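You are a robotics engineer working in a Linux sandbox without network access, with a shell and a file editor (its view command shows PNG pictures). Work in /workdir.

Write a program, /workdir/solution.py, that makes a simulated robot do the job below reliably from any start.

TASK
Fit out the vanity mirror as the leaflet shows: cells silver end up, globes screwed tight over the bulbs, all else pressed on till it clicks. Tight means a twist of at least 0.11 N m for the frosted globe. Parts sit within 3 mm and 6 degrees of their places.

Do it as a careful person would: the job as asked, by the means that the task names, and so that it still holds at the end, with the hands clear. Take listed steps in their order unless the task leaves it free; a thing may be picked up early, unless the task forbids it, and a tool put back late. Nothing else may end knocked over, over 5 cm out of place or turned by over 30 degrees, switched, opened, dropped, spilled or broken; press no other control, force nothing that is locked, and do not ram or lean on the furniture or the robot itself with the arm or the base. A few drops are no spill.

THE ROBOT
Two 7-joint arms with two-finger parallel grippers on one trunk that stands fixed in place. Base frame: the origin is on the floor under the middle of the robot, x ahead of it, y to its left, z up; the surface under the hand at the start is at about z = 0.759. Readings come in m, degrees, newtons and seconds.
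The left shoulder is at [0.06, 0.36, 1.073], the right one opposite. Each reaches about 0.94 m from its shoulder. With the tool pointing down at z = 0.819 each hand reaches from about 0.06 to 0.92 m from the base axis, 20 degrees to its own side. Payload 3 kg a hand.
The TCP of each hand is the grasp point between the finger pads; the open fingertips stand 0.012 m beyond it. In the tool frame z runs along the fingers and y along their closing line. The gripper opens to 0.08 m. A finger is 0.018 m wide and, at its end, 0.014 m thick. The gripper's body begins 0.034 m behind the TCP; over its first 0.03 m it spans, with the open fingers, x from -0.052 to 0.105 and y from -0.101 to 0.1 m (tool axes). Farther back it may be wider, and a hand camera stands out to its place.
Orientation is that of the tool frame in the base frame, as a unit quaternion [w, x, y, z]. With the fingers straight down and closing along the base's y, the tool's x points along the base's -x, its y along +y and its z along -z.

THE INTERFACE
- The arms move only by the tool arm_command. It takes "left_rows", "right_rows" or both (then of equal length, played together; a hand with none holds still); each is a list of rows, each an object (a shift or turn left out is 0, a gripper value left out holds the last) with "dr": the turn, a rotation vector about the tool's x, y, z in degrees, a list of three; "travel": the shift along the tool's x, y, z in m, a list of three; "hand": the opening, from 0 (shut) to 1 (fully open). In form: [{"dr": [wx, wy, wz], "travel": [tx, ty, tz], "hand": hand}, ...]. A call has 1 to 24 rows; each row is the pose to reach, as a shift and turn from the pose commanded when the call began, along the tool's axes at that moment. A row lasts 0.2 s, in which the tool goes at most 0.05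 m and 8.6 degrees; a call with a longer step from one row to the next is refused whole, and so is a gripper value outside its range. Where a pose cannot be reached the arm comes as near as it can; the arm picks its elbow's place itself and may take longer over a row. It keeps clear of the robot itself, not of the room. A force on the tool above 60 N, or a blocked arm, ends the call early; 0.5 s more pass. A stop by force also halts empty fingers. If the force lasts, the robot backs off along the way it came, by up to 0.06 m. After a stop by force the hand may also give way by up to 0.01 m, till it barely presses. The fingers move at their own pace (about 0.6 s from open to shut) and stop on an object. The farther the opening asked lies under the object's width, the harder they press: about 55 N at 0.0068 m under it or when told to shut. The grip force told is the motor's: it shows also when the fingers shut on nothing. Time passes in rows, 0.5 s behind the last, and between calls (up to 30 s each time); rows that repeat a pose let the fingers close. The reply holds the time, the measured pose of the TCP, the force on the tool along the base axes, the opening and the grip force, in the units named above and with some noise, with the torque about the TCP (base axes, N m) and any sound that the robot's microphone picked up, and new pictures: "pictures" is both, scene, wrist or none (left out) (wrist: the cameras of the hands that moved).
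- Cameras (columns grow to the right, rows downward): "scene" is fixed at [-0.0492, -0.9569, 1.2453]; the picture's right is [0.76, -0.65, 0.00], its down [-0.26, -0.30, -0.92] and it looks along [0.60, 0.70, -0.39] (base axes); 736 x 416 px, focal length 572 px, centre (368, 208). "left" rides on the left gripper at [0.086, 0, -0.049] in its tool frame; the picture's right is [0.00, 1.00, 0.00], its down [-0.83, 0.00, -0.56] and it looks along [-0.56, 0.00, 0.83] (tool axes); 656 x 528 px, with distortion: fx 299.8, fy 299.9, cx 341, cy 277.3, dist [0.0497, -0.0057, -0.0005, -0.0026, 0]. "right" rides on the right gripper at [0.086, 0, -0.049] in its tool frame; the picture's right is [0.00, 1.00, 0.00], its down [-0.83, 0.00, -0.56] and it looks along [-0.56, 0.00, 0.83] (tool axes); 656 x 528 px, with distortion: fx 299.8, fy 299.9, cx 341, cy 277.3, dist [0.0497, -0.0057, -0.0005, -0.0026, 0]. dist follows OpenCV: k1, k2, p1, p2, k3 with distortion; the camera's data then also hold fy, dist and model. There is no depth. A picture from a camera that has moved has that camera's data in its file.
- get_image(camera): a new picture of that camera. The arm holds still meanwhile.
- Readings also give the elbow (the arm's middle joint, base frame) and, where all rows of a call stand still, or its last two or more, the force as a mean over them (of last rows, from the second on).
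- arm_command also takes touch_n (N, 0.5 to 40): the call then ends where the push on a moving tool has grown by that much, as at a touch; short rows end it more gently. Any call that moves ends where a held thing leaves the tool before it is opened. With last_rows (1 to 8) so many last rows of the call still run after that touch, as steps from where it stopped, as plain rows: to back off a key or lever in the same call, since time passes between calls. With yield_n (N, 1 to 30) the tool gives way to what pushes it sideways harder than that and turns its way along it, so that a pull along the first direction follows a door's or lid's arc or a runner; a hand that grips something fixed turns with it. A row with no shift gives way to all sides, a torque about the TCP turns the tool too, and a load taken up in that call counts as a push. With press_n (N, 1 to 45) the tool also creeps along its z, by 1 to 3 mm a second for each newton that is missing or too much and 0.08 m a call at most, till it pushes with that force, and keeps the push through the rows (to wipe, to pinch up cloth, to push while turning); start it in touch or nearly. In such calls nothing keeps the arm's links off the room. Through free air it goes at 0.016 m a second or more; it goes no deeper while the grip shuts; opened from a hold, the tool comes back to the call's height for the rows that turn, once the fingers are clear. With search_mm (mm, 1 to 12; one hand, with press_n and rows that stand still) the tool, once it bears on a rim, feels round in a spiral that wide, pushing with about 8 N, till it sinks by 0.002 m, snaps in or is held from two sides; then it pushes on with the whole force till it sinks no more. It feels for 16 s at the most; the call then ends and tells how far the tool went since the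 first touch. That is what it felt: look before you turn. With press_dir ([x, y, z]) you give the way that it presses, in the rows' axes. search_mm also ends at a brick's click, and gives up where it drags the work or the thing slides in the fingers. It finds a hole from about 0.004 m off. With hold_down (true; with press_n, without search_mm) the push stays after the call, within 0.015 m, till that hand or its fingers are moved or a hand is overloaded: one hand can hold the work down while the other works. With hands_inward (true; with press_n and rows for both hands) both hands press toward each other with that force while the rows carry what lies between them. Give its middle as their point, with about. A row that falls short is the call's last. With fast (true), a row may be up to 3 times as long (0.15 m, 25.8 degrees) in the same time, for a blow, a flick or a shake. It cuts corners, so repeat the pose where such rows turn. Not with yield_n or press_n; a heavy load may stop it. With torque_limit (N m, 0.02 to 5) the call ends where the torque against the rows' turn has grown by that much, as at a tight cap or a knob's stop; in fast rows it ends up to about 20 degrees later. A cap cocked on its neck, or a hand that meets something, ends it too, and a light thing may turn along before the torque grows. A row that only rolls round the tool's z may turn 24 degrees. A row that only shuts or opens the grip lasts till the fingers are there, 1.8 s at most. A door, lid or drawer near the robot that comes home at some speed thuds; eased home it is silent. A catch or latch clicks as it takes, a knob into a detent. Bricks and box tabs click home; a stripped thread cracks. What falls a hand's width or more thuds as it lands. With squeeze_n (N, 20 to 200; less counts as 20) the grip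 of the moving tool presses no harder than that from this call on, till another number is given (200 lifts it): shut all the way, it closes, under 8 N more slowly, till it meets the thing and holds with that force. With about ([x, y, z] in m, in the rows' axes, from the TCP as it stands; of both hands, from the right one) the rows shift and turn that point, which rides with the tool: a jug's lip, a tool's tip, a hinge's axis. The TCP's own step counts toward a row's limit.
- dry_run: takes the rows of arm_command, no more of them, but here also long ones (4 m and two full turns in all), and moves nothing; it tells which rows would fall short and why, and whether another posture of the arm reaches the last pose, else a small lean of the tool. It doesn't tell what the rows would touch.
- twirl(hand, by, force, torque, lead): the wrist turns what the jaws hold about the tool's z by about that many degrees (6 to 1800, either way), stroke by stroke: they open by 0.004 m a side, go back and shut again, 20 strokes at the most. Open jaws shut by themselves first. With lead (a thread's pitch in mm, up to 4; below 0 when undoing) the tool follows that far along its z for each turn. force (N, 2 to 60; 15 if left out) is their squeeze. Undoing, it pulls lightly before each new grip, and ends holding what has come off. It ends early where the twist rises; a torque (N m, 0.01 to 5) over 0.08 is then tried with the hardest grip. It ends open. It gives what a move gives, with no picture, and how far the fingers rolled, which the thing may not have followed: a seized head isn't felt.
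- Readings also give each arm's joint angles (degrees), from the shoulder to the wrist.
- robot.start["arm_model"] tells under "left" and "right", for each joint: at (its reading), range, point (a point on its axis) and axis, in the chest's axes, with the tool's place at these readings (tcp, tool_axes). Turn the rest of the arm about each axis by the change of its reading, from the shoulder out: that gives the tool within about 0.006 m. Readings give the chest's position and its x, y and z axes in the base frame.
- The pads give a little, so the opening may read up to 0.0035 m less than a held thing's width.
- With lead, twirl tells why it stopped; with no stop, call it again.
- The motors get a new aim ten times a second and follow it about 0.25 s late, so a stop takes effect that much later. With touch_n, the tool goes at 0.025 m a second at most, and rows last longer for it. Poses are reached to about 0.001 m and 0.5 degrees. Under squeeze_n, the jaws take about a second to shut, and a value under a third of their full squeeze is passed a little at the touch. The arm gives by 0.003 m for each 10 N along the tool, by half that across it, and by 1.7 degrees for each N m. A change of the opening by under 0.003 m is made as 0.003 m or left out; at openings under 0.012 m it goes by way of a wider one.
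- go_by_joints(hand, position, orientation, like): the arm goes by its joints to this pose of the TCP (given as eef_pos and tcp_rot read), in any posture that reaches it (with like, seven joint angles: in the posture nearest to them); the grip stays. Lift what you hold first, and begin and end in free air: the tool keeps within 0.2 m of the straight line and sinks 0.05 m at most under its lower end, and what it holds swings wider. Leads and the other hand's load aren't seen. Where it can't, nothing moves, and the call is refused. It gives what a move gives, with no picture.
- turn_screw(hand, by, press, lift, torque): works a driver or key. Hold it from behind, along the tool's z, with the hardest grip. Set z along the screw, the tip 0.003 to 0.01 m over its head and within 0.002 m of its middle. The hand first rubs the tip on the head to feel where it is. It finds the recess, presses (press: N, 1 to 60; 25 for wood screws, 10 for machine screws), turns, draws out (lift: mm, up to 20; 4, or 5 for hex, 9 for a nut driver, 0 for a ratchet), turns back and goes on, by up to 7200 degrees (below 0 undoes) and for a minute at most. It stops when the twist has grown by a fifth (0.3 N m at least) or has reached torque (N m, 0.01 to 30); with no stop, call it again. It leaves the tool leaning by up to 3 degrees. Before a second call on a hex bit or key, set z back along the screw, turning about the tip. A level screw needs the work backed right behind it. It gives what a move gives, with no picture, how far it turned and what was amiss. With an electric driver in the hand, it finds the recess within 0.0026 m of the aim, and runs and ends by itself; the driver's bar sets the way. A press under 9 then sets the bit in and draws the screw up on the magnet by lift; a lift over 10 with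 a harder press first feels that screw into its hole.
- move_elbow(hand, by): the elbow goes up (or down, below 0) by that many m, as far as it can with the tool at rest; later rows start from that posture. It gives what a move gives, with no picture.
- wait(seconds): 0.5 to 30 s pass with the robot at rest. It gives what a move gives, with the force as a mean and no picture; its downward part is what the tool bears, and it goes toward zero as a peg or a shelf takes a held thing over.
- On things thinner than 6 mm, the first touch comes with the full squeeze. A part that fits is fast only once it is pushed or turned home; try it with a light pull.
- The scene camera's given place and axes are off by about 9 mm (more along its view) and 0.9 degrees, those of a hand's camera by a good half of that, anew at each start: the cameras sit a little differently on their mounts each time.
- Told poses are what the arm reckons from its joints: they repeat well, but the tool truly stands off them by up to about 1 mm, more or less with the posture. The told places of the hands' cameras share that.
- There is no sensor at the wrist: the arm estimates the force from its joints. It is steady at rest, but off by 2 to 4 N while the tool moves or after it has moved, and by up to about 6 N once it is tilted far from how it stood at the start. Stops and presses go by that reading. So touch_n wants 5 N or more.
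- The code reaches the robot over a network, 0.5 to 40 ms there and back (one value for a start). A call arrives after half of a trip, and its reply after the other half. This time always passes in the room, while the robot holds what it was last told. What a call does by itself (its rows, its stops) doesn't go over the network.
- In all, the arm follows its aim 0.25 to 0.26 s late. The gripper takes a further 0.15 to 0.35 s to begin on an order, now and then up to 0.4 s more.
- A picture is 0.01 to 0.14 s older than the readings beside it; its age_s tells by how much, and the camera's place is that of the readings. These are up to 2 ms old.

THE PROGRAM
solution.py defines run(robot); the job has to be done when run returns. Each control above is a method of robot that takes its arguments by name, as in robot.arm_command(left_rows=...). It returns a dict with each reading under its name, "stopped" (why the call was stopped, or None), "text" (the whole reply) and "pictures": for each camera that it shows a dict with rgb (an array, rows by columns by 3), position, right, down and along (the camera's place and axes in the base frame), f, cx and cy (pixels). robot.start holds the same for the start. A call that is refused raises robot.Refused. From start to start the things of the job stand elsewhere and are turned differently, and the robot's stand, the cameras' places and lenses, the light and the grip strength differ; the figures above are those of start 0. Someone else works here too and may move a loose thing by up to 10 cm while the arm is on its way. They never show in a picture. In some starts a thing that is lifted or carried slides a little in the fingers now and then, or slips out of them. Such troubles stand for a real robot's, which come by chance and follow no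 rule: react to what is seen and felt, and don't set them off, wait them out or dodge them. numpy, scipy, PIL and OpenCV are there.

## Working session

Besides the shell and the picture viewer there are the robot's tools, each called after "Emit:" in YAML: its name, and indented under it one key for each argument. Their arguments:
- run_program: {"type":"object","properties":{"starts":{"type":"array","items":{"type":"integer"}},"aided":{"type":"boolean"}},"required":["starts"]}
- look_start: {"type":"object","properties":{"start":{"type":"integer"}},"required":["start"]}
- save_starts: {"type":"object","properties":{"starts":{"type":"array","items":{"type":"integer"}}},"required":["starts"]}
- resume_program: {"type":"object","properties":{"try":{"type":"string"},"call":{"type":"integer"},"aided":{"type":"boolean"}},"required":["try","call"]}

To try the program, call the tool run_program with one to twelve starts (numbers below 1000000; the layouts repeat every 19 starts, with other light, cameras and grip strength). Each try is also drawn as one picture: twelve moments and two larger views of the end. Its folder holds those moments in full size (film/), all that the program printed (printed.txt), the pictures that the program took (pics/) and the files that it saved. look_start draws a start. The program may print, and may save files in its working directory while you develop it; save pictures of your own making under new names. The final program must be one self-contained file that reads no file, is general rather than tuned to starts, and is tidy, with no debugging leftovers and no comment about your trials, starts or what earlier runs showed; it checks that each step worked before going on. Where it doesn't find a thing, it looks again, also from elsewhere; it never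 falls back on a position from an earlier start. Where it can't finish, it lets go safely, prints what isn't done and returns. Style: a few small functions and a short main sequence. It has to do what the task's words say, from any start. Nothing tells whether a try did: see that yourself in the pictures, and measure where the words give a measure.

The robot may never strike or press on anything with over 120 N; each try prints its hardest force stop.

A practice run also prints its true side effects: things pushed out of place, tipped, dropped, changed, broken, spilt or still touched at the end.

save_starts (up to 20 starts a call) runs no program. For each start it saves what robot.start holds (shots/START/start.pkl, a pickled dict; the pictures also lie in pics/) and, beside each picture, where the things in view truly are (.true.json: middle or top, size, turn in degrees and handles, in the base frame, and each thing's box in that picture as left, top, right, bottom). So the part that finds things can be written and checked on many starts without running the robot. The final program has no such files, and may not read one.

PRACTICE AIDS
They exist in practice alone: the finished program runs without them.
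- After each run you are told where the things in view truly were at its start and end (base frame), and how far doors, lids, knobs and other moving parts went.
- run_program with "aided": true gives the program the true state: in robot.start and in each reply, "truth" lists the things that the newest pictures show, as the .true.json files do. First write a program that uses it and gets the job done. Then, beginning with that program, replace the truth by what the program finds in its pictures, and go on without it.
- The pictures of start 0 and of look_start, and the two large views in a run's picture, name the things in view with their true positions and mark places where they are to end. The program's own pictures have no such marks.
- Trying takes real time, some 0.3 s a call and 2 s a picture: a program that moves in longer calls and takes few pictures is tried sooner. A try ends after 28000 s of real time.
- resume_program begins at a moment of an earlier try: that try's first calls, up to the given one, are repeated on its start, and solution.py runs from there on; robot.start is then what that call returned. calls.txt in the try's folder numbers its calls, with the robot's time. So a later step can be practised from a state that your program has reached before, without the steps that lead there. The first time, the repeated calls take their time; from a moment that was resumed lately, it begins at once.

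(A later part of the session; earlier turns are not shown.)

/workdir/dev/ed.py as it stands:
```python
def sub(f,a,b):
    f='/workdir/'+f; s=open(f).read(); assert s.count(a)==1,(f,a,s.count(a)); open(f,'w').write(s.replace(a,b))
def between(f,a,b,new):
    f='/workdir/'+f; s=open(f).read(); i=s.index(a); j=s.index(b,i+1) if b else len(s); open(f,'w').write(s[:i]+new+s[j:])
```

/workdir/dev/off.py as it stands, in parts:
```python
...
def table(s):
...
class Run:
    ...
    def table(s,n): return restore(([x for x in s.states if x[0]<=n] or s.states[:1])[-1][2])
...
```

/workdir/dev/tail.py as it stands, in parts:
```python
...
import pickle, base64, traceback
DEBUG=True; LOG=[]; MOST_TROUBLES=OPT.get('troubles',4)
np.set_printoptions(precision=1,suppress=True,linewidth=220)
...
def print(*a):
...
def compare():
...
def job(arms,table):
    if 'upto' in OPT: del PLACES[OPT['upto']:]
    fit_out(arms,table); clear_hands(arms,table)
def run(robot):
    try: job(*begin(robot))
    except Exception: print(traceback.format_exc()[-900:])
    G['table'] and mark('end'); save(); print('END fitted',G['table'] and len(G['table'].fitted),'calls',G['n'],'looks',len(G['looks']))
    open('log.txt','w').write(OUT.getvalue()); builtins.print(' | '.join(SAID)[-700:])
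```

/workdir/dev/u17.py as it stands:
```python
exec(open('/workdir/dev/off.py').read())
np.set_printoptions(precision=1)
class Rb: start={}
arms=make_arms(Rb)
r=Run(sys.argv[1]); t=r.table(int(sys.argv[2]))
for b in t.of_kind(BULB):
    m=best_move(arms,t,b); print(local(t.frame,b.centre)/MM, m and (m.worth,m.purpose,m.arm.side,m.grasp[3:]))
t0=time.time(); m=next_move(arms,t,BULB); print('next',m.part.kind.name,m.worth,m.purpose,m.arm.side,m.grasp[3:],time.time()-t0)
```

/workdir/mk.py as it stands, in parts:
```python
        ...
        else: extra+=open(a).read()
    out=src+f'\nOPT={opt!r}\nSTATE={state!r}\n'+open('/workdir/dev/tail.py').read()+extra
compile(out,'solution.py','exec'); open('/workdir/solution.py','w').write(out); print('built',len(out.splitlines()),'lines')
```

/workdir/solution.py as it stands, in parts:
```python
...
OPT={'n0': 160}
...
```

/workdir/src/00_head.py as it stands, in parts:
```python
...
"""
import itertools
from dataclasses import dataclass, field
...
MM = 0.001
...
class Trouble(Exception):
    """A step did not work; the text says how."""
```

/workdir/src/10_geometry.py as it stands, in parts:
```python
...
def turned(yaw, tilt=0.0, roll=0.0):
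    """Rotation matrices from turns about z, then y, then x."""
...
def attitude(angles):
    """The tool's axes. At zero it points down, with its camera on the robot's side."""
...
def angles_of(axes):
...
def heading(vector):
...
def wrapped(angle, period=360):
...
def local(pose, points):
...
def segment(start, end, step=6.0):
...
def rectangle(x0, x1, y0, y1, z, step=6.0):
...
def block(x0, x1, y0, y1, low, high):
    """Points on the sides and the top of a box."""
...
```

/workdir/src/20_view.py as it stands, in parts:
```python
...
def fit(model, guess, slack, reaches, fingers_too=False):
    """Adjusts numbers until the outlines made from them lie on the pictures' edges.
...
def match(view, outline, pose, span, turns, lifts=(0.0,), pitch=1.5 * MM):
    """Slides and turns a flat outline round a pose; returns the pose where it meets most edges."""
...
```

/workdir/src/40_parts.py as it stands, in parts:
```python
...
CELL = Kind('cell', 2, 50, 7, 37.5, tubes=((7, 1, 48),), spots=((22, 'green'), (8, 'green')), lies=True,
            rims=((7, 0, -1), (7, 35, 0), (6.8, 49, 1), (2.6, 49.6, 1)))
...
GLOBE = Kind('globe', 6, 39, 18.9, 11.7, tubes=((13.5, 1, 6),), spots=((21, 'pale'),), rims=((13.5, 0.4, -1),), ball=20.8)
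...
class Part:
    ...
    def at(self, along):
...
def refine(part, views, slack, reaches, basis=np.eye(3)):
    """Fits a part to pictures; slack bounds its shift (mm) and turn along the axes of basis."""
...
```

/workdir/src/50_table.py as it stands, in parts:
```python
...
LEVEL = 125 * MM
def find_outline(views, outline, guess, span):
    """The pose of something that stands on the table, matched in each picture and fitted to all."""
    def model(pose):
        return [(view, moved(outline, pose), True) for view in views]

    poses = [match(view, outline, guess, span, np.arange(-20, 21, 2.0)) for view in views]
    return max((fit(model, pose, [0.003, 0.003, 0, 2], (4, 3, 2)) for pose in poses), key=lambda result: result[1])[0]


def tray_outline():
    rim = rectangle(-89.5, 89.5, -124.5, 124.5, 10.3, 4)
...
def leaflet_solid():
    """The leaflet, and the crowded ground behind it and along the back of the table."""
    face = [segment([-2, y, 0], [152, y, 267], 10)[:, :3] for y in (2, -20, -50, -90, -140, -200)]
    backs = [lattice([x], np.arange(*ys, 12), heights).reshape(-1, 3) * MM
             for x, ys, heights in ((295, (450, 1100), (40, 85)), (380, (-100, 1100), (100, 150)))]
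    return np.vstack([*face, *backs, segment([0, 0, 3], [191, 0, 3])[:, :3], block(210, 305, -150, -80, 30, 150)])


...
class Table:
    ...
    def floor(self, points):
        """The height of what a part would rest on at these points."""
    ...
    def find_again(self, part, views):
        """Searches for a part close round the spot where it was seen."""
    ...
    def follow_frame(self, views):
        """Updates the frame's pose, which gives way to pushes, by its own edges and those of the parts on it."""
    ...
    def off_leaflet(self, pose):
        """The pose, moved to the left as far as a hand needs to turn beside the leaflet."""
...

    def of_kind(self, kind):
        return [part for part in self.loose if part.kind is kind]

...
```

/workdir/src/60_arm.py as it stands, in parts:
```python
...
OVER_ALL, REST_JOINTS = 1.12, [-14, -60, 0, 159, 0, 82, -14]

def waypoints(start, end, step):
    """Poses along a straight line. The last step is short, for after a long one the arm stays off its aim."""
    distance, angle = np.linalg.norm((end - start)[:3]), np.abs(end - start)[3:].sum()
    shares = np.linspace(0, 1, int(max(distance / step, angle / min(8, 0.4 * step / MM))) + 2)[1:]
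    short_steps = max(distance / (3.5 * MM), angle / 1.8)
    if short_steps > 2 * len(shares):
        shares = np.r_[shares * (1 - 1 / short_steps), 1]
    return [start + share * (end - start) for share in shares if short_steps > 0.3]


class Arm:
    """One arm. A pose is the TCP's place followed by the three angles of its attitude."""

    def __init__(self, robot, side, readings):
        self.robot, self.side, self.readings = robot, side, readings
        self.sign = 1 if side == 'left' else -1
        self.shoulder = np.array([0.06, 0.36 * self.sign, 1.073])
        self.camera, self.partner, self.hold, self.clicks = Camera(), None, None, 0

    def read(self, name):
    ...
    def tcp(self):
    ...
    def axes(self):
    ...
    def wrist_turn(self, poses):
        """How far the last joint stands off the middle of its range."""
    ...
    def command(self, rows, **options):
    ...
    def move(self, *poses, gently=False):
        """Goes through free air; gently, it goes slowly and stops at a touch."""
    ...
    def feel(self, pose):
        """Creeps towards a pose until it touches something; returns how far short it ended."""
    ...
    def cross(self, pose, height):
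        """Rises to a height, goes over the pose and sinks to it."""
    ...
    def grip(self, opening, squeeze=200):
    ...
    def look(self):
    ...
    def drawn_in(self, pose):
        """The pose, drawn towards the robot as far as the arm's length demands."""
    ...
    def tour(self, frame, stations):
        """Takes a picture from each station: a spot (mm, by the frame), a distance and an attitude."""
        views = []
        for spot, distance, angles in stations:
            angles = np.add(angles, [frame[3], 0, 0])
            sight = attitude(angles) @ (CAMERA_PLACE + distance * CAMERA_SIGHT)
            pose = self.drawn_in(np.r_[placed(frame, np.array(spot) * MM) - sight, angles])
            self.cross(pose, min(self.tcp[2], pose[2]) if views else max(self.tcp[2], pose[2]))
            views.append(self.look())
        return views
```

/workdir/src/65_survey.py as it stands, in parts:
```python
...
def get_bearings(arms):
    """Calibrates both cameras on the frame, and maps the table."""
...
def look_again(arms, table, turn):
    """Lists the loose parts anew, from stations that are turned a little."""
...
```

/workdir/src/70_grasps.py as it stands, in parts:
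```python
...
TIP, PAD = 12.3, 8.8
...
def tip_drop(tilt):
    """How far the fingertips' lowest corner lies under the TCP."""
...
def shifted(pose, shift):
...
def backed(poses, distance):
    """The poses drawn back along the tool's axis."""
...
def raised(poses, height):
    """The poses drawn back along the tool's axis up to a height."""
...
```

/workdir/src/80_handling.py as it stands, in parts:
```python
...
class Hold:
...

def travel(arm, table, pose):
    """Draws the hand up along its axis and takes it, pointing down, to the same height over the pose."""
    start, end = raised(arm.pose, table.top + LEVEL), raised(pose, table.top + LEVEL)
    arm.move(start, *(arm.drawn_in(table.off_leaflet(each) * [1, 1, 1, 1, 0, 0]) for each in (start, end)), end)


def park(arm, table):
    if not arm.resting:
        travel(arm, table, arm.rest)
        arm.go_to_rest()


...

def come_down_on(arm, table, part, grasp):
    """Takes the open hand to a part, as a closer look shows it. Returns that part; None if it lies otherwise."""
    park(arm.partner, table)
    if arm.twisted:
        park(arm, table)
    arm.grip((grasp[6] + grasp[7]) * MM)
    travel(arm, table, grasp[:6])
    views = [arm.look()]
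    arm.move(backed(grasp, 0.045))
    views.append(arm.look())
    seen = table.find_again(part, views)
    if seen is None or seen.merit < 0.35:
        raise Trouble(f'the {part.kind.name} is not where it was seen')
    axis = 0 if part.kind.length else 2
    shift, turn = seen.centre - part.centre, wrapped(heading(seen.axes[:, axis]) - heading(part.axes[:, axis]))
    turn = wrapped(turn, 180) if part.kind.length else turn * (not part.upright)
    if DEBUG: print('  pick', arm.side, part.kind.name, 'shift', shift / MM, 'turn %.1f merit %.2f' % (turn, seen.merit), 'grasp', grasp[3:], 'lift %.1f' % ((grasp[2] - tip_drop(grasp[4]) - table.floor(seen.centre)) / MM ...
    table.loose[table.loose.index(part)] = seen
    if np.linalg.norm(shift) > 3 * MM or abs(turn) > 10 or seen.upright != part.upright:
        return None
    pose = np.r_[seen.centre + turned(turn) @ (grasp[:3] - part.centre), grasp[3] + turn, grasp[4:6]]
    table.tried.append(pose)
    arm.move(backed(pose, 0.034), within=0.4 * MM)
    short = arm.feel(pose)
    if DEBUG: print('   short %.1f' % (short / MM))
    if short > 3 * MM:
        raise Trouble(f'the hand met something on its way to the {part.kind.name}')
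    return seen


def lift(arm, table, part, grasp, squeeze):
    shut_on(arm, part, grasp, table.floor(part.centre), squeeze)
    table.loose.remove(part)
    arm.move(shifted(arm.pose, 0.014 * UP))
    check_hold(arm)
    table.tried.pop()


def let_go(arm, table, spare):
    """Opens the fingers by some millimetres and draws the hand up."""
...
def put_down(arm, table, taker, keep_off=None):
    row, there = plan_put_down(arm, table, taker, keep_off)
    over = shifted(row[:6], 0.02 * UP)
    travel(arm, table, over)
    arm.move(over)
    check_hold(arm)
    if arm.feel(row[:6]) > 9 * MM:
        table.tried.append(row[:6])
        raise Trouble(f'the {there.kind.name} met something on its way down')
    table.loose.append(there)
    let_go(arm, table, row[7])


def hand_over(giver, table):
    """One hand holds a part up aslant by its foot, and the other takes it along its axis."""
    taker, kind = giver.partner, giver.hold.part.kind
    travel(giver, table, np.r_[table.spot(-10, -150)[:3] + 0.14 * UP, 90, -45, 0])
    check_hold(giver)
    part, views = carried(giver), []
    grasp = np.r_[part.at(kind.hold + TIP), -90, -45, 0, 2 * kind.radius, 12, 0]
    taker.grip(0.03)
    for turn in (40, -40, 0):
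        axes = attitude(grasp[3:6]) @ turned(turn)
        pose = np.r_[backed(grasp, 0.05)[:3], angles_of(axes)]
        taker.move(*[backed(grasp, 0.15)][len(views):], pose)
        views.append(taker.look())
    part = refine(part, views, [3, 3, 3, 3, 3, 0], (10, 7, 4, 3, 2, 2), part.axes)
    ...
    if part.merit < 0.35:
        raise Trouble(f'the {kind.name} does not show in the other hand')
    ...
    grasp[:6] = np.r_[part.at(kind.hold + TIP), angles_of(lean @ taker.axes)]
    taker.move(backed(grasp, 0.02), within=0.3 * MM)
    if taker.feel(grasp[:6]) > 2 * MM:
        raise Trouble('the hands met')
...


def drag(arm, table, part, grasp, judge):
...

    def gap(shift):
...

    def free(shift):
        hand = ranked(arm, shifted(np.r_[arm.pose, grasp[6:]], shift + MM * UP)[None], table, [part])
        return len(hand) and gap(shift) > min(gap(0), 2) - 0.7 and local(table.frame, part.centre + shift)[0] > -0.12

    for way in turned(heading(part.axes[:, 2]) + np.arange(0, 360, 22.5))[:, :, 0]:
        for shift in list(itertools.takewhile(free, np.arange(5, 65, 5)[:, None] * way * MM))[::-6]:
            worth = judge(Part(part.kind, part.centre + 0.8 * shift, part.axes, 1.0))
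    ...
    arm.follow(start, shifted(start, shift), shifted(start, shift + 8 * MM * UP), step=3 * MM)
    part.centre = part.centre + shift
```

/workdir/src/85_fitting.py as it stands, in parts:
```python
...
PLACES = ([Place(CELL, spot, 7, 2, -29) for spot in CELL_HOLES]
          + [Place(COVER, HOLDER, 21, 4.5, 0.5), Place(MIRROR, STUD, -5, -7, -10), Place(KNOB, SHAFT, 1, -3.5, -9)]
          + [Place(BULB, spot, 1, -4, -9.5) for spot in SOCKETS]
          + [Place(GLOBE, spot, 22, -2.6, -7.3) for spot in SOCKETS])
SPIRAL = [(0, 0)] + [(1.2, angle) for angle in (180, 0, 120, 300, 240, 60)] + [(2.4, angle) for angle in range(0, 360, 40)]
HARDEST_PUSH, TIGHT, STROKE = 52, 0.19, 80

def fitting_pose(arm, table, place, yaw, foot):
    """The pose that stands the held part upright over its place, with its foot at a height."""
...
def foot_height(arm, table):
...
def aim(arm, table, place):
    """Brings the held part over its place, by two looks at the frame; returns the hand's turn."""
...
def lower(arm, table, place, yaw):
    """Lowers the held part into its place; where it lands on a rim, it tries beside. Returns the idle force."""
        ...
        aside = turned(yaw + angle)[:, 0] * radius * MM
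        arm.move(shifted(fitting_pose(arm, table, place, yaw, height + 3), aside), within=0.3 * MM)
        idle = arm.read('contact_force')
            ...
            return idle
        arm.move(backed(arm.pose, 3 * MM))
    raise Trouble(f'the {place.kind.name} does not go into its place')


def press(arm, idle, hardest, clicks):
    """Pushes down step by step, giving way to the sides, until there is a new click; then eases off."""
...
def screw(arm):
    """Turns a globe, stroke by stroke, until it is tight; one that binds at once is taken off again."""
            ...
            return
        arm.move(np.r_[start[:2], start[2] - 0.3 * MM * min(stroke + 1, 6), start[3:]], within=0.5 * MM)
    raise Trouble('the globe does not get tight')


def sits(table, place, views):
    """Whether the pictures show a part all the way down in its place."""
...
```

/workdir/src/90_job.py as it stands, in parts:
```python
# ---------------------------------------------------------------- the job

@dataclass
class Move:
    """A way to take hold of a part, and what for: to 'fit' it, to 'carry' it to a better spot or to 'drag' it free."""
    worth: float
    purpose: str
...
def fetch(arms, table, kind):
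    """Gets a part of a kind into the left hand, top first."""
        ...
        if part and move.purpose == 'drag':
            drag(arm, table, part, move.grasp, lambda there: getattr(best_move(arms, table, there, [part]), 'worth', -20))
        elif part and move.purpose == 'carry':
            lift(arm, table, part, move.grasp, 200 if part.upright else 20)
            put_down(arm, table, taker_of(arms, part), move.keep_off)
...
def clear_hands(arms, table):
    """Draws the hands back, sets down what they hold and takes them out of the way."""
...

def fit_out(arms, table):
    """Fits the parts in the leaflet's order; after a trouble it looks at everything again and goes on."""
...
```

```bash
cd /workdir && python - <<'E'
exec(open('/workdir/dev/ed.py').read())
f='src/50_table.py'
sub(f,'''    poses = [match(view, outline, guess, span, np.arange(-20, 21, 2.0)) for view in views]
    return max((fit(model, pose, [0.003, 0.003, 0, 2], (4, 3, 2)) for pose in poses), key=lambda result: result[1])[0]
''','''    poses = [match(view, outline, guess, span, np.arange(-20, 21, 2.0)) for view in views]
    fits = [fit(model, pose + [0, aside * MM, 0, 0], [0.003, 0.003, 0, 2], (6, 4, 3, 2))
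            for pose in poses for aside in (0, -12, 12, -24)]
    return max(fits, key=lambda result: result[1])[0]
''')
sub(f,'''    return np.vstack([*face, *backs, segment([0, 0, 3], [191, 0, 3])[:, :3], block(210, 305, -150, -80, 30, 150)])''',
'''    return np.vstack([*face, *backs, rectangle(0, 191, -80, 0, 5, 3)[:, :3], block(210, 305, -150, -80, 30, 150)])''')
sub(f,'''    def of_kind(self''','''    def margin(self, point):
        """How far a point lies inside the clear part of the table."""
        x, y, _ = local(self.leaflet, point)
        return min(x + 0.015, 0.22 - x, y - 0.01)

    def of_kind(self''')
f='src/80_handling.py'
between(f,'def travel(','def park(','''def travel(arm, table, pose):
    """Draws the hand up along its axis and takes it, pointing down, to the same height over the pose."""
    start, end = raised(arm.pose, table.top + LEVEL), raised(pose, table.top + LEVEL)
    first, last = (arm.drawn_in(table.off_leaflet(each) * [1, 1, 1, 1, 0, 0]) for each in (start, end))
    arm.move(start)
    arm.move(first, gently=not arm.resting)
    arm.move(last)
    arm.move(end, gently=end[2] < OVER_ALL)


''')
between(f,'def come_down_on(','def lift(','''def come_down_on(arm, table, part, grasp):
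    """Takes the open hand to a part, as a closer look shows it. Returns that part; None if it lies otherwise."""
    park(arm.partner, table)
    if arm.twisted:
        park(arm, table)
    arm.grip((grasp[6] + grasp[7]) * MM)
    table.tried.append(grasp[:6])
    travel(arm, table, grasp[:6])
    views = [arm.look()]
    arm.move(backed(grasp, 0.045), gently=True)
    seen = table.find_again(part, views + [arm.look()])
    if seen is None or seen.merit < 0.35:
        raise Trouble(f'the {part.kind.name} is not where it was seen')
    axis = 0 if part.kind.length else 2
    shift, turn = seen.centre - part.centre, wrapped(heading(seen.axes[:, axis]) - heading(part.axes[:, axis]))
    turn = wrapped(turn, 180) if part.kind.length else turn * (not part.upright)
    if DEBUG: print('  pick', arm.side, part.kind.name, 'shift', shift / MM, 'turn %.1f merit %.2f' % (turn, seen.merit), 'grasp', grasp[3:], 'lift %.1f' % ((grasp[2] - tip_drop(grasp[4]) - table.floor(seen.centre)) / MM))
    table.loose[table.loose.index(part)] = seen
    if np.linalg.norm(shift) > 3 * MM or abs(turn) > 10 or seen.upright != part.upright:
        table.tried.pop()
        return None
    pose = np.r_[seen.centre + turned(turn) @ (grasp[:3] - part.centre), grasp[3] + turn, grasp[4:6]]
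    arm.move(backed(pose, 0.034), gently=True)
    short = arm.feel(pose)
    if DEBUG: print('   short %.1f' % (short / MM))
    if short > 3 * MM:
        raise Trouble(f'the hand met something on its way to the {part.kind.name}')
    return seen


''')
sub(f,"    arm.move(over)\n","    arm.move(over, gently=True)\n")
sub(f,"taker.move(backed(grasp, 0.02), within=0.3 * MM)","taker.move(backed(grasp, 0.02))")
sub(f,'''        return len(hand) and gap(shift) > min(gap(0), 2) - 0.7 and local(table.frame, part.centre + shift)[0] > -0.12
''','''        inside = table.margin(part.centre + shift) > min(table.margin(part.centre), 0) - MM
        return len(hand) and inside and gap(shift) > min(gap(0), 2) - 0.7
''')
sub(f,"np.arange(5, 65, 5)[:, None] * way * MM))[::-6]:","np.arange(5, 35, 5)[:, None] * way * MM))[::-3]:")
sub(f,"    part.centre = part.centre + shift\n","    park(arm, table)\n")
f='src/85_fitting.py'
sub(f,"HARDEST_PUSH, TIGHT, STROKE = 52, 0.19, 80","PUSH_IN_GRIP, PUSH_ON_TOP, TIGHT, STROKE = 20, 50, 0.19, 80")
sub(f,"arm.move(shifted(fitting_pose(arm, table, place, yaw, height + 3), aside), within=0.3 * MM)","arm.move(shifted(fitting_pose(arm, table, place, yaw, height + 3), aside))")
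sub(f,"arm.move(backed(arm.pose, 3 * MM))","arm.move(backed(arm.pose, 7.5 * MM))")
sub(f,"start[3:]], within=0.5 * MM)","start[3:]])")
between(f,'def sits(',None,'''def sits(arm, table, place):
    """Whether a picture from one of three sides shows a part all the way down in its place."""
    for turn in (0, 50, 50):
        arm.move(arm.pose - [0, 0, 0, turn * np.sign(arm.wrist_turn(arm.pose) + 25), 0, 0])
        views = [arm.look()]
        table.follow_frame(views)
        seated = place.seated(table.frame)
        seen = refine(seated, views, [0.4, 0.4, 3, 0, 0, 0], (8, 5, 3, 2, 2))
        if DEBUG: print('  seen', (seen.centre - seated.centre) / MM, 'merit %.2f' % seen.merit)
        if seen.merit > 0.3 and np.linalg.norm(seen.centre - seated.centre) < 3 * MM:
            return True
    return False


def press_on_top(arm, table, place):
    """Pushes a part home with the shut fingertips, harder than their grip would hold it."""
    top = np.r_[place.seated(table.frame).at(place.kind.height + TIP), arm.pose[3], 0, 0]
    arm.grip(0)
    arm.move(backed(top, 0.025))
    idle = arm.read('contact_force')
    if arm.feel(backed(top, -4 * MM)) > 2 * MM:
        press(arm, idle, PUSH_ON_TOP, arm.clicks)
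    arm.move(raised(arm.pose, table.top + LEVEL))


def pull_lightly(arm, table, hold, pose):
    """Takes hold of a part in its place again, and tries whether it is fast."""
    arm.grip((hold.grasp[6] + 14) * MM)
    arm.move(backed(pose, 0.05))
    arm.feel(pose)
    arm.grip(0)
    arm.hold = hold
    if arm.feel(backed(arm.pose, 0.012)) < 4 * MM:
        raise Trouble(f'the {hold.part.kind.name} did not go home')
    let_go(arm, table, 14)


def fit_part(arm, table, place):
    """Puts the held part in its place, makes it fast, lets go and checks it."""
    def home():
        return (arm.clicks > clicks or place.kind in (CELL, GLOBE)) and sits(arm, table, place)

    clicks = arm.clicks
    idle = lower(arm, table, place, aim(arm, table, place))
    if place.kind is GLOBE:
        screw(arm)
    else:
        press(arm, idle, PUSH_IN_GRIP, clicks)
    if DEBUG: print('  foot %.1f' % foot_height(arm, table), arm.read('contact_force') - idle)
    hold, pose = arm.hold, arm.pose
    let_go(arm, table, 14)
    if not home():
        if place.kind is not GLOBE:
            press_on_top(arm, table, place)
        if not home():
            if DEBUG: print('pull test', place.kind.name)
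            pull_lightly(arm, table, hold, pose)
    table.fitted.append(place)


''')
f='src/90_job.py'
sub(f,"'worth', -20))\n","'worth', -20))\n            look_again(arms, table, 0)\n")
f='src/60_arm.py'
sub(f,'''            self.cross(pose, min(self.tcp[2], pose[2]) if views else max(self.tcp[2], pose[2]))
''','''            with contextlib.suppress(Trouble):
                self.cross(pose, min(self.tcp[2], pose[2]) if views else max(self.tcp[2], pose[2]))
''')
sub(f,'''"""Takes a picture from each station: a spot (mm, by the frame), a distance and an attitude."""''','''"""Takes a picture from each station, or from as near to it as the arm comes."""''')
sub('src/00_head.py','import itertools','import contextlib\nimport itertools')
E
for a in "41 557" "41 601" "41 648"; do set -- $a; python dev/u17.py 022_start$1 $2; done; python mk.py 022_start44:160 upto=5 troubles=0 verbose=1
```

```text
[ 122.5 -484.4  -27.1] (np.float64(-6.066898312346854), 'carry', 'right', array([-6.3, 30. ,  0. , 32.5, 12. , -6.1]))
next bulb -6.066898312346854 carry right [-6.3 30.   0.  32.5 12.  -6.1] 0.9943909645080566
[ 115.2 -491.9  -27.9] (np.float64(-5.537839752349971), 'drag', 'right', array([48.3, 35. ,  0. ,  0. ,  7. ,  2. ]))
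next bulb -5.537839752349971 drag right [48.3 35.   0.   0.   7.   2. ] 0.9306721687316895
[ 124.9 -515.7  -27.5] (np.float64(-0.9434279131824801), 'carry', 'right', array([33.7, 30. ,  0. , 14.1,  4. , -0.9]))
next bulb -0.9434279131824801 carry right [33.7 30.   0.  14.1  4.  -0.9] 0.8694813251495361
built 1595 lines
```

Emit:
resume_program:
  try: "022_start44"
  call: 160

```text
start 44: the program ran to its end; ended at 324 s after 53 calls; force stops 0; side effects: none; picture: runs/025_start44/film.png
truly, at the start (base frame, m): vanity mirror frame middle [0.49, 0.179, 0.771], turned -92.0 degrees; battery cell middle [0.568, 0.555, 0.781], turned 168.0 degrees; battery cell middle [0.559, 0.476, 0.781], turned -91.0 degrees; small bulb middle [0.445, -0.143, 0.762], turned 177.0 degrees; small bulb middle [0.402, 0.441, 0.757], turned 143.0 degrees; small bulb middle [0.572, -0.237, 0.762], turned 120.0 degrees; small bulb middle [0.506, 0.378, 0.762], turned -151.0 degrees; small bulb middle [0.594, -0.114, 0.762], turned -19.0 degrees; frosted globe middle [0.498, 0.567, 0.775], turned -91.0 degrees; frosted globe middle [0.408, -0.093, 0.77], turned -6.0 degrees; frosted globe middle [0.497, 0.487, 0.775], turned -91.0 degrees; frosted globe middle [0.506, -0.121, 0.775], turned -94.0 degrees; frosted globe middle [0.496, 0.407, 0.775], turned -91.0 degrees; frosted globe middle [0.439, -0.219, 0.775], turned 123.0 degrees; battery cover middle [0.558, 0.406, 0.768], turned -91.0 degrees; dimmer knob middle [0.572, -0.066, 0.764], turned -94.0 degrees
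truly, at the end (base frame, m): vanity mirror frame middle [0.49, 0.179, 0.771], turned -92.0 degrees; small bulb middle [0.445, -0.143, 0.762], turned 177.0 degrees; small bulb middle [0.402, 0.441, 0.757], turned 143.0 degrees; small bulb middle [0.572, -0.237, 0.762], turned 120.0 degrees; small bulb middle [0.506, 0.377, 0.762], turned -126.0 degrees; small bulb middle [0.594, -0.114, 0.762], turned -20.0 degrees; frosted globe middle [0.498, 0.567, 0.775], turned -91.0 degrees; frosted globe middle [0.408, -0.093, 0.77], turned -6.0 degrees; frosted globe middle [0.497, 0.487, 0.775], turned -91.0 degrees; frosted globe middle [0.506, -0.121, 0.775], turned -94.0 degrees; frosted globe middle [0.496, 0.407, 0.775], turned -91.0 degrees; frosted globe middle [0.439, -0.219, 0.775], turned 123.0 degrees; battery cover middle [0.486, 0.046, 0.797], turned -91.0 degrees; dimmer knob middle [0.487, 0.1, 0.782], turned -124.0 degrees; magnifying mirror middle [0.492, 0.259, 0.781], turned -164.0 degrees; vanity mirror leaflet middle [0.492, -0.488, 0.883], turned -91.0 degrees
truly, parts that move: brush washer button slides from 0 (shut) to 4 (open) mm: -0 at the start, -0 to -0 on the way, -0 at the end
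[213] END fitted 5 calls 213 looks 5
```

```bash
cd /workdir && sed -e 's/\[[-0-9., ]\{38,\}\]//' runs/025_start44/log.txt | cut -c1-200 | sed -n 2,85p
```

```text
PLACE 4 knob (0, -120) t 262.9
 move left knob upright [  90.3 -283.1  -21.2] worth 8.4 fit
    [160] mark
    [161] left 2 [492.5 260.7 875.7]  0.0355 [-0.3, -0.9, 0.7]
    [162] left 1 [492.7 260.5 875.7]  0.0355 [0.2, -0.4, 0.6]
    [163] left 9 [571.5 -65.9 875.4]  0.0355 [-1.2, -1.1, 2.0]
    [164] left 1 [573.8 -66.  875.8]  0.0355 [-0.6, -0.3, 1.7]
    [166] left 12 [572.  -65.3 816.1]  0.0355 [0.4, -1.2, 2.9]
  pick left knob shift [-0.2  0.5  0.9] turn 0.0 merit 0.93 grasp [330.    0.    0.   24.   12.    5.4] lift 2.7
    [168] left 3 [572.1 -65.1 806.1]  0.0355 [-1.1, -0.4, 1.8]
    [169] left 23 [573.1 -65.3 772.1]  0.0355 [-0.4, -1.5, 1.5]
   short 0.8
    [170] left 2 [573.1 -65.3 772.1]  0.023 [-0.3, -1.3, 1.7]
    [171] left 2 [572.5 -65.4 786.3]  0.023 [0.2, -0.7, 0.3]
    [172] left 3 [572.2 -65.4 875.4]  0.023 [0.0, -1.6, 1.5]
    [173] left 6 [488.5 100.  876.1]  0.023 [0.1, -0.8, 1.5]
    [174] left 1 [487.9  99.3 875.9]  0.023 [0.7, -0.9, 1.7]
  in hand [ 0.4 -0.1 -0.7] [ 1.9 -0.1] merit 0.84
    [176] left 3 [487.1  98.7 829.9]  0.023 [-0.2, -0.6, 1.9]
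  aim yaw -60 [490.9 219.9 784.1] -1.67 share 0.76
  in hand [ 0.8  0.  -1.2] [1.7 0. ] merit 0.80
    [178] left 2 [487.3 100.1 804.1]  0.023 [-0.1, -1.6, 1.6]
    [179] left 11 [487.9  99.8 798.9]  0.023 [0.2, -1.0, 1.6]
  lowered 0 0 to -1.2
    [180] left 2 [488.2  99.7 806.5]  0.023 [0.5, 0.3, 1.0]
    [181] left 1 [486.8 100.1 802.4]  0.023 [1.2, -1.2, 2.0]
    [182] left 10 [487.5 100.1 791.9]  0.023 [1.0, -0.6, 3.0]
  lowered 1.2 180 to -8.2
    [183] left 1 [487.4 100.1 791.8]  0.023 [1.2, -1.9, 6.8]
    [184] left 1 [487.5 100.1 791.8]  0.023 [0.6, -1.5, 8.9]
    [185] left 1 [487.6 100.1 791.7]  0.023 [0.0, -0.8, 11.8]
    [186] left 1 [487.7  99.9 791.7]  0.023 [0.4, 1.1, 15.9]
    [187] left 1 [488.   99.8 791.7]  0.023 [-2.3, 0.5, 19.1]
    [188] left 1 [487.9  99.7 791.7]  0.023 [-0.7, 0.6, 22.5]
  pressed [-1.9  1.8 20.5] None
    [189] left 1 [487.4 100.1 791.9]  0.023 [1.3, -2.8, 2.8]
  foot -8.2 [ 0.1 -1.6  0.8]
    [190] left 2 [487.4 100.1 791.9]  0.0381 [0.5, -1.0, 2.4]
    [191] left 3 [487.4  99.4 876. ]  0.0381 [0.0, -0.2, 0.8]
    [192] left 2 [487.5  99.6 875.8]  0.0 [-0.1, 0.1, 1.0]
    [193] left 3 [487.2 100.1 827.9]  0.0 [-0.4, -1.5, 1.9]
    [194] left 20 [487.7 100.4 803.8]  0.0 [-0.9, -1.6, 1.6]
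    [195] left 1 [487.8 100.4 803.7]  0.0 [-2.2, -0.6, 6.4]
    [196] left 1 [487.9 100.4 803.6]  0.0 [-3.2, 0.1, 9.2]
    [197] left 1 [487.9 100.5 803.6]  0.0 [-2.3, -1.4, 10.8]
    [198] left 1 [487.8 100.4 803.6]  0.0 [-2.0, 0.3, 15.5]
    [199] left 1 [487.8 100.4 803.5]  0.0 [-2.7, 1.1, 18.3]
    [200] left 1 [487.8 100.3 803.5]  0.0 [-4.2, 2.1, 22.8]
    [201] left 1 [487.8 100.4 803.4]  0.0 [-3.5, 0.8, 24.7]
    [202] left 1 [487.8 100.4 803.4]  0.0 [-5.0, 1.7, 29.2]
    [203] left 1 [487.7 100.4 803.4]  0.0 [-4.2, 0.5, 31.3]
    [204] left 1 [487.7 100.4 803.3]  0.0 [-4.0, 2.3, 36.0]
    [205] left 1 [487.6 100.4 803.3]  0.0 [-3.5, 0.7, 37.7]
    [206] left 1 [487.3 100.8 802.2]  0.0 [-3.7, 1.9, 40.1]
  pressed [-3.3  3.4 38.2] None
    [207] left 1 [487.5 100.7 802.4]  0.0 [-0.5, -1.2, 3.6]
    [208] left 3 [487.1 100.7 875.2]  0.0 [-0.5, -1.0, 0.6]
  seen [-0.1  0.  -0.7] merit 0.90
    [210] left 8 [487.4 101.1 935.8]  0.0 [0.3, -0.7, 0.9]
    [211] left 11 [ 301.2  419.9 1119.5]  0.0 [-0.2, -1.3, 0.9]
    [212] left 1 [ 299.9  420.5 1120.3]  0.0 [-0.4, -1.1, 1.4]
    [213] left 1 [ 300.   419.5 1119.9]  0.0 [0.7, -0.6, 2.3]
    [213] mark
END fitted 5 calls 213 looks 5
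```

```bash
cd /workdir && cat > dev/x20.py <<'E'
def job(arms,table):
    a=arms[0]; np.set_printoptions(precision=1)
    a.command([{'travel':[0,0,-.03]}]*3); p0=a.tcp; ax=a.axes; tot=np.zeros(3)
    for name,sh,o in (('one',[1],{}),('rep',[1,1,1,1],{}),('last3.5',[.65,1],{}),('last2.4',[.76,1],{}),('slow',np.linspace(0,1,8)[1:],{}),('touch',np.linspace(0,1,8)[1:],dict(touch_n=7))):
        out=[]
        for d in ([0,0,10],[0,0,10],[0,0,10],[10,0,0],[0,10,0],[0,0,-10],[-10,-10,-20]):
            d=np.array(d)*MM; a.command([{'travel':(d*s).tolist()} for s in sh],**o); tot+=d
            out.append(np.r_[((a.tcp-p0)@ax-tot)/MM])
        builtins.print(name,*out,angles_of(a.axes))
E
python mk.py 022_start44:160 dev/x20.py
```

```text
built 1604 lines
```

Emit:
resume_program:
  try: "022_start44"
  call: 160

```text
start 44: the program ran to its end; ended at 318 s after 43 calls; force stops 0; side effects: none; picture: runs/026_start44/film.png
truly, at the start (base frame, m): vanity mirror frame middle [0.49, 0.179, 0.771], turned -92.0 degrees; battery cell middle [0.568, 0.555, 0.781], turned 168.0 degrees; battery cell middle [0.559, 0.476, 0.781], turned -91.0 degrees; small bulb middle [0.445, -0.143, 0.762], turned 177.0 degrees; small bulb middle [0.402, 0.441, 0.757], turned 143.0 degrees; small bulb middle [0.572, -0.237, 0.762], turned 120.0 degrees; small bulb middle [0.506, 0.378, 0.762], turned -151.0 degrees; small bulb middle [0.594, -0.114, 0.762], turned -19.0 degrees; frosted globe middle [0.498, 0.567, 0.775], turned -91.0 degrees; frosted globe middle [0.408, -0.093, 0.77], turned -6.0 degrees; frosted globe middle [0.497, 0.487, 0.775], turned -91.0 degrees; frosted globe middle [0.506, -0.121, 0.775], turned -94.0 degrees; frosted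 globe middle [0.496, 0.407, 0.775], turned -91.0 degrees; frosted globe middle [0.439, -0.219, 0.775], turned 123.0 degrees; battery cover middle [0.558, 0.406, 0.768], turned -91.0 degrees; dimmer knob middle [0.572, -0.066, 0.764], turned -94.0 degrees
truly, at the end (base frame, m): vanity mirror frame middle [0.49, 0.179, 0.771], turned -92.0 degrees; small bulb middle [0.445, -0.143, 0.762], turned 177.0 degrees; small bulb middle [0.402, 0.441, 0.757], turned 143.0 degrees; small bulb middle [0.572, -0.237, 0.762], turned 120.0 degrees; small bulb middle [0.506, 0.377, 0.762], turned -126.0 degrees; small bulb middle [0.594, -0.114, 0.762], turned -19.0 degrees; frosted globe middle [0.498, 0.567, 0.775], turned -91.0 degrees; frosted globe middle [0.408, -0.093, 0.77], turned -6.0 degrees; frosted globe middle [0.497, 0.487, 0.775], turned -91.0 degrees; frosted globe middle [0.506, -0.121, 0.775], turned -94.0 degrees; frosted globe middle [0.496, 0.407, 0.775], turned -91.0 degrees; frosted globe middle [0.439, -0.219, 0.775], turned 123.0 degrees; battery cover middle [0.486, 0.046, 0.797], turned -91.0 degrees; dimmer knob middle [0.572, -0.066, 0.764], turned -94.0 degrees; magnifying mirror middle [0.492, 0.259, 0.781], turned -164.0 degrees; gel brush middle [0.648, 0.305, 0.755], turned 4.0 degrees
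one [-0.3 -1.  -0.1] [-0.3 -0.6 -0.1] [-0.1 -0.7 -0.4] [ 0.1 -0.6 -0.2] [ 0.  -0.3 -0.2] [-0.  -0.4 -0.3] [ 0.3 -0.5  0.3] [-69.9  -0.5   0.1]
rep [ 0.1 -0.8  0.2] [ 0.1 -0.9  0.3] [-0.1 -0.5  0.2] [ 0.  -0.4  0.2] [-0.2 -0.7  0.3] [-0.4 -0.6 -0.3] [-0.2 -1.2  0. ] [-69.9  -0.5  -0.1]
last3.5 [ 0.  -0.4 -0.1] [-0.1 -0.5  0. ] [ 0.2 -0.4  0.2] [ 0.2 -0.7 -0.2] [ 0.2 -0.5  0.3] [ 0.3 -0.5 -0.1] [ 0.1 -0.6  0.2] [-69.9  -0.5  -0.1]
last2.4 [-0.1 -0.8 -0.1] [-0.2 -0.7  0.1] [-0.1 -0.8  0.2] [ 0.1 -0.2  0.3] [0.  0.  0.5] [-0.  -0.4  0.4] [ 0.3 -0.1 -0.2] [-69.9  -0.5   0.1]
slow [ 0.2 -0.7 -0.3] [ 0.2 -0.5 -0.2] [ 0.2 -0.6 -0.1] [ 0.2  0.1 -0.1] [ 0.5 -0.7  0.3] [-0.2 -0.6 -0.3] [ 0.3 -0.5  0.4] [-69.9  -0.5   0.1]
touch [-0.3 -0.7 -0.1] [-0.3 -0.6  0. ] [ 0.3 -0.9  0.1] [-0.1 -1.1 -0.5] [ 0.6 -0.2 -0.6] [ 0.3 -0.6 -0.3] [-0.2 -0.5  0.3] [-69.9  -0.5   0.1]
[203] END fitted 4 calls 203 looks 0
```

```bash
cd /workdir && python - <<'E'
exec(open('/workdir/dev/ed.py').read())
f='src/60_arm.py'
between(f,'def waypoints(','class Arm:','''def waypoints(start, end, step):
    """Poses along a straight line, the last one twice so that no corner is cut."""
    distance, angle = np.linalg.norm((end - start)[:3]), np.abs(end - start)[3:].sum()
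    if distance < 1.5 * MM and angle < 1.2:
        return []
    count = int(max(distance / step, angle / min(8, 0.4 * step / MM))) + 1
    return [*np.linspace(start, end, count + 1)[1:], end]


''')
f='src/90_job.py'
between(f,'def fit_out(',None,'''def fit_next(arms, table):
    """Fits the next part of the leaflet's order; after a trouble it looks at everything again and tries anew."""
    place = PLACES[len(table.fitted)]
    for attempt in range(ATTEMPTS):
        if DEBUG: print('PLACE', len(table.fitted), place.kind.name, place.spot, 't', arms[0].readings['t'])
        try:
            if attempt:
                look_again(arms, table, (-15, 0, 15)[attempt % 3])
                if DEBUG: compare()
            fetch(arms, table, place.kind)
            return fit_part(arms[0], table, place)
        except Trouble as trouble:
            print(trouble)
            clear_hands(arms, table)
    raise Trouble(f'a {place.kind.name} could not be fitted')


def make_arms(robot):
    readings = dict(robot.start)
    left, right = Arm(robot, 'left', readings), Arm(robot, 'right', readings)
    left.partner, right.partner = right, left
    return left, right


def run(robot):
    arms, done = make_arms(robot), 0
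    try:
        table = get_bearings(arms)
        for done in range(len(PLACES)):
            fit_next(arms, table)
        clear_hands(arms, table)
        print('the mirror is fitted out')
    except Trouble as trouble:
        print(f'{trouble}; not fitted:', ', '.join(place.kind.name for place in PLACES[done:]))
''')
sub(f,'''# ---------------------------------------------------------------- the job

''','''# ---------------------------------------------------------------- the job

ATTEMPTS = 10


''')
f='dev/tail.py'
sub(f,"MOST_TROUBLES=OPT.get('troubles',4)","ATTEMPTS=OPT.get('troubles',4)+1")
sub(f,"    fit_out(arms,table); clear_hands(arms,table)","    while len(table.fitted)<len(PLACES): fit_next(arms,table)\n    clear_hands(arms,table)")
sub(f,"    except Exception: print(traceback.format_exc()[-900:])","    except Trouble as e: print(e)\n    except Exception: print(traceback.format_exc()[-900:].strip())")
E
python mk.py troubles=5
```

```text
built 1602 lines
```

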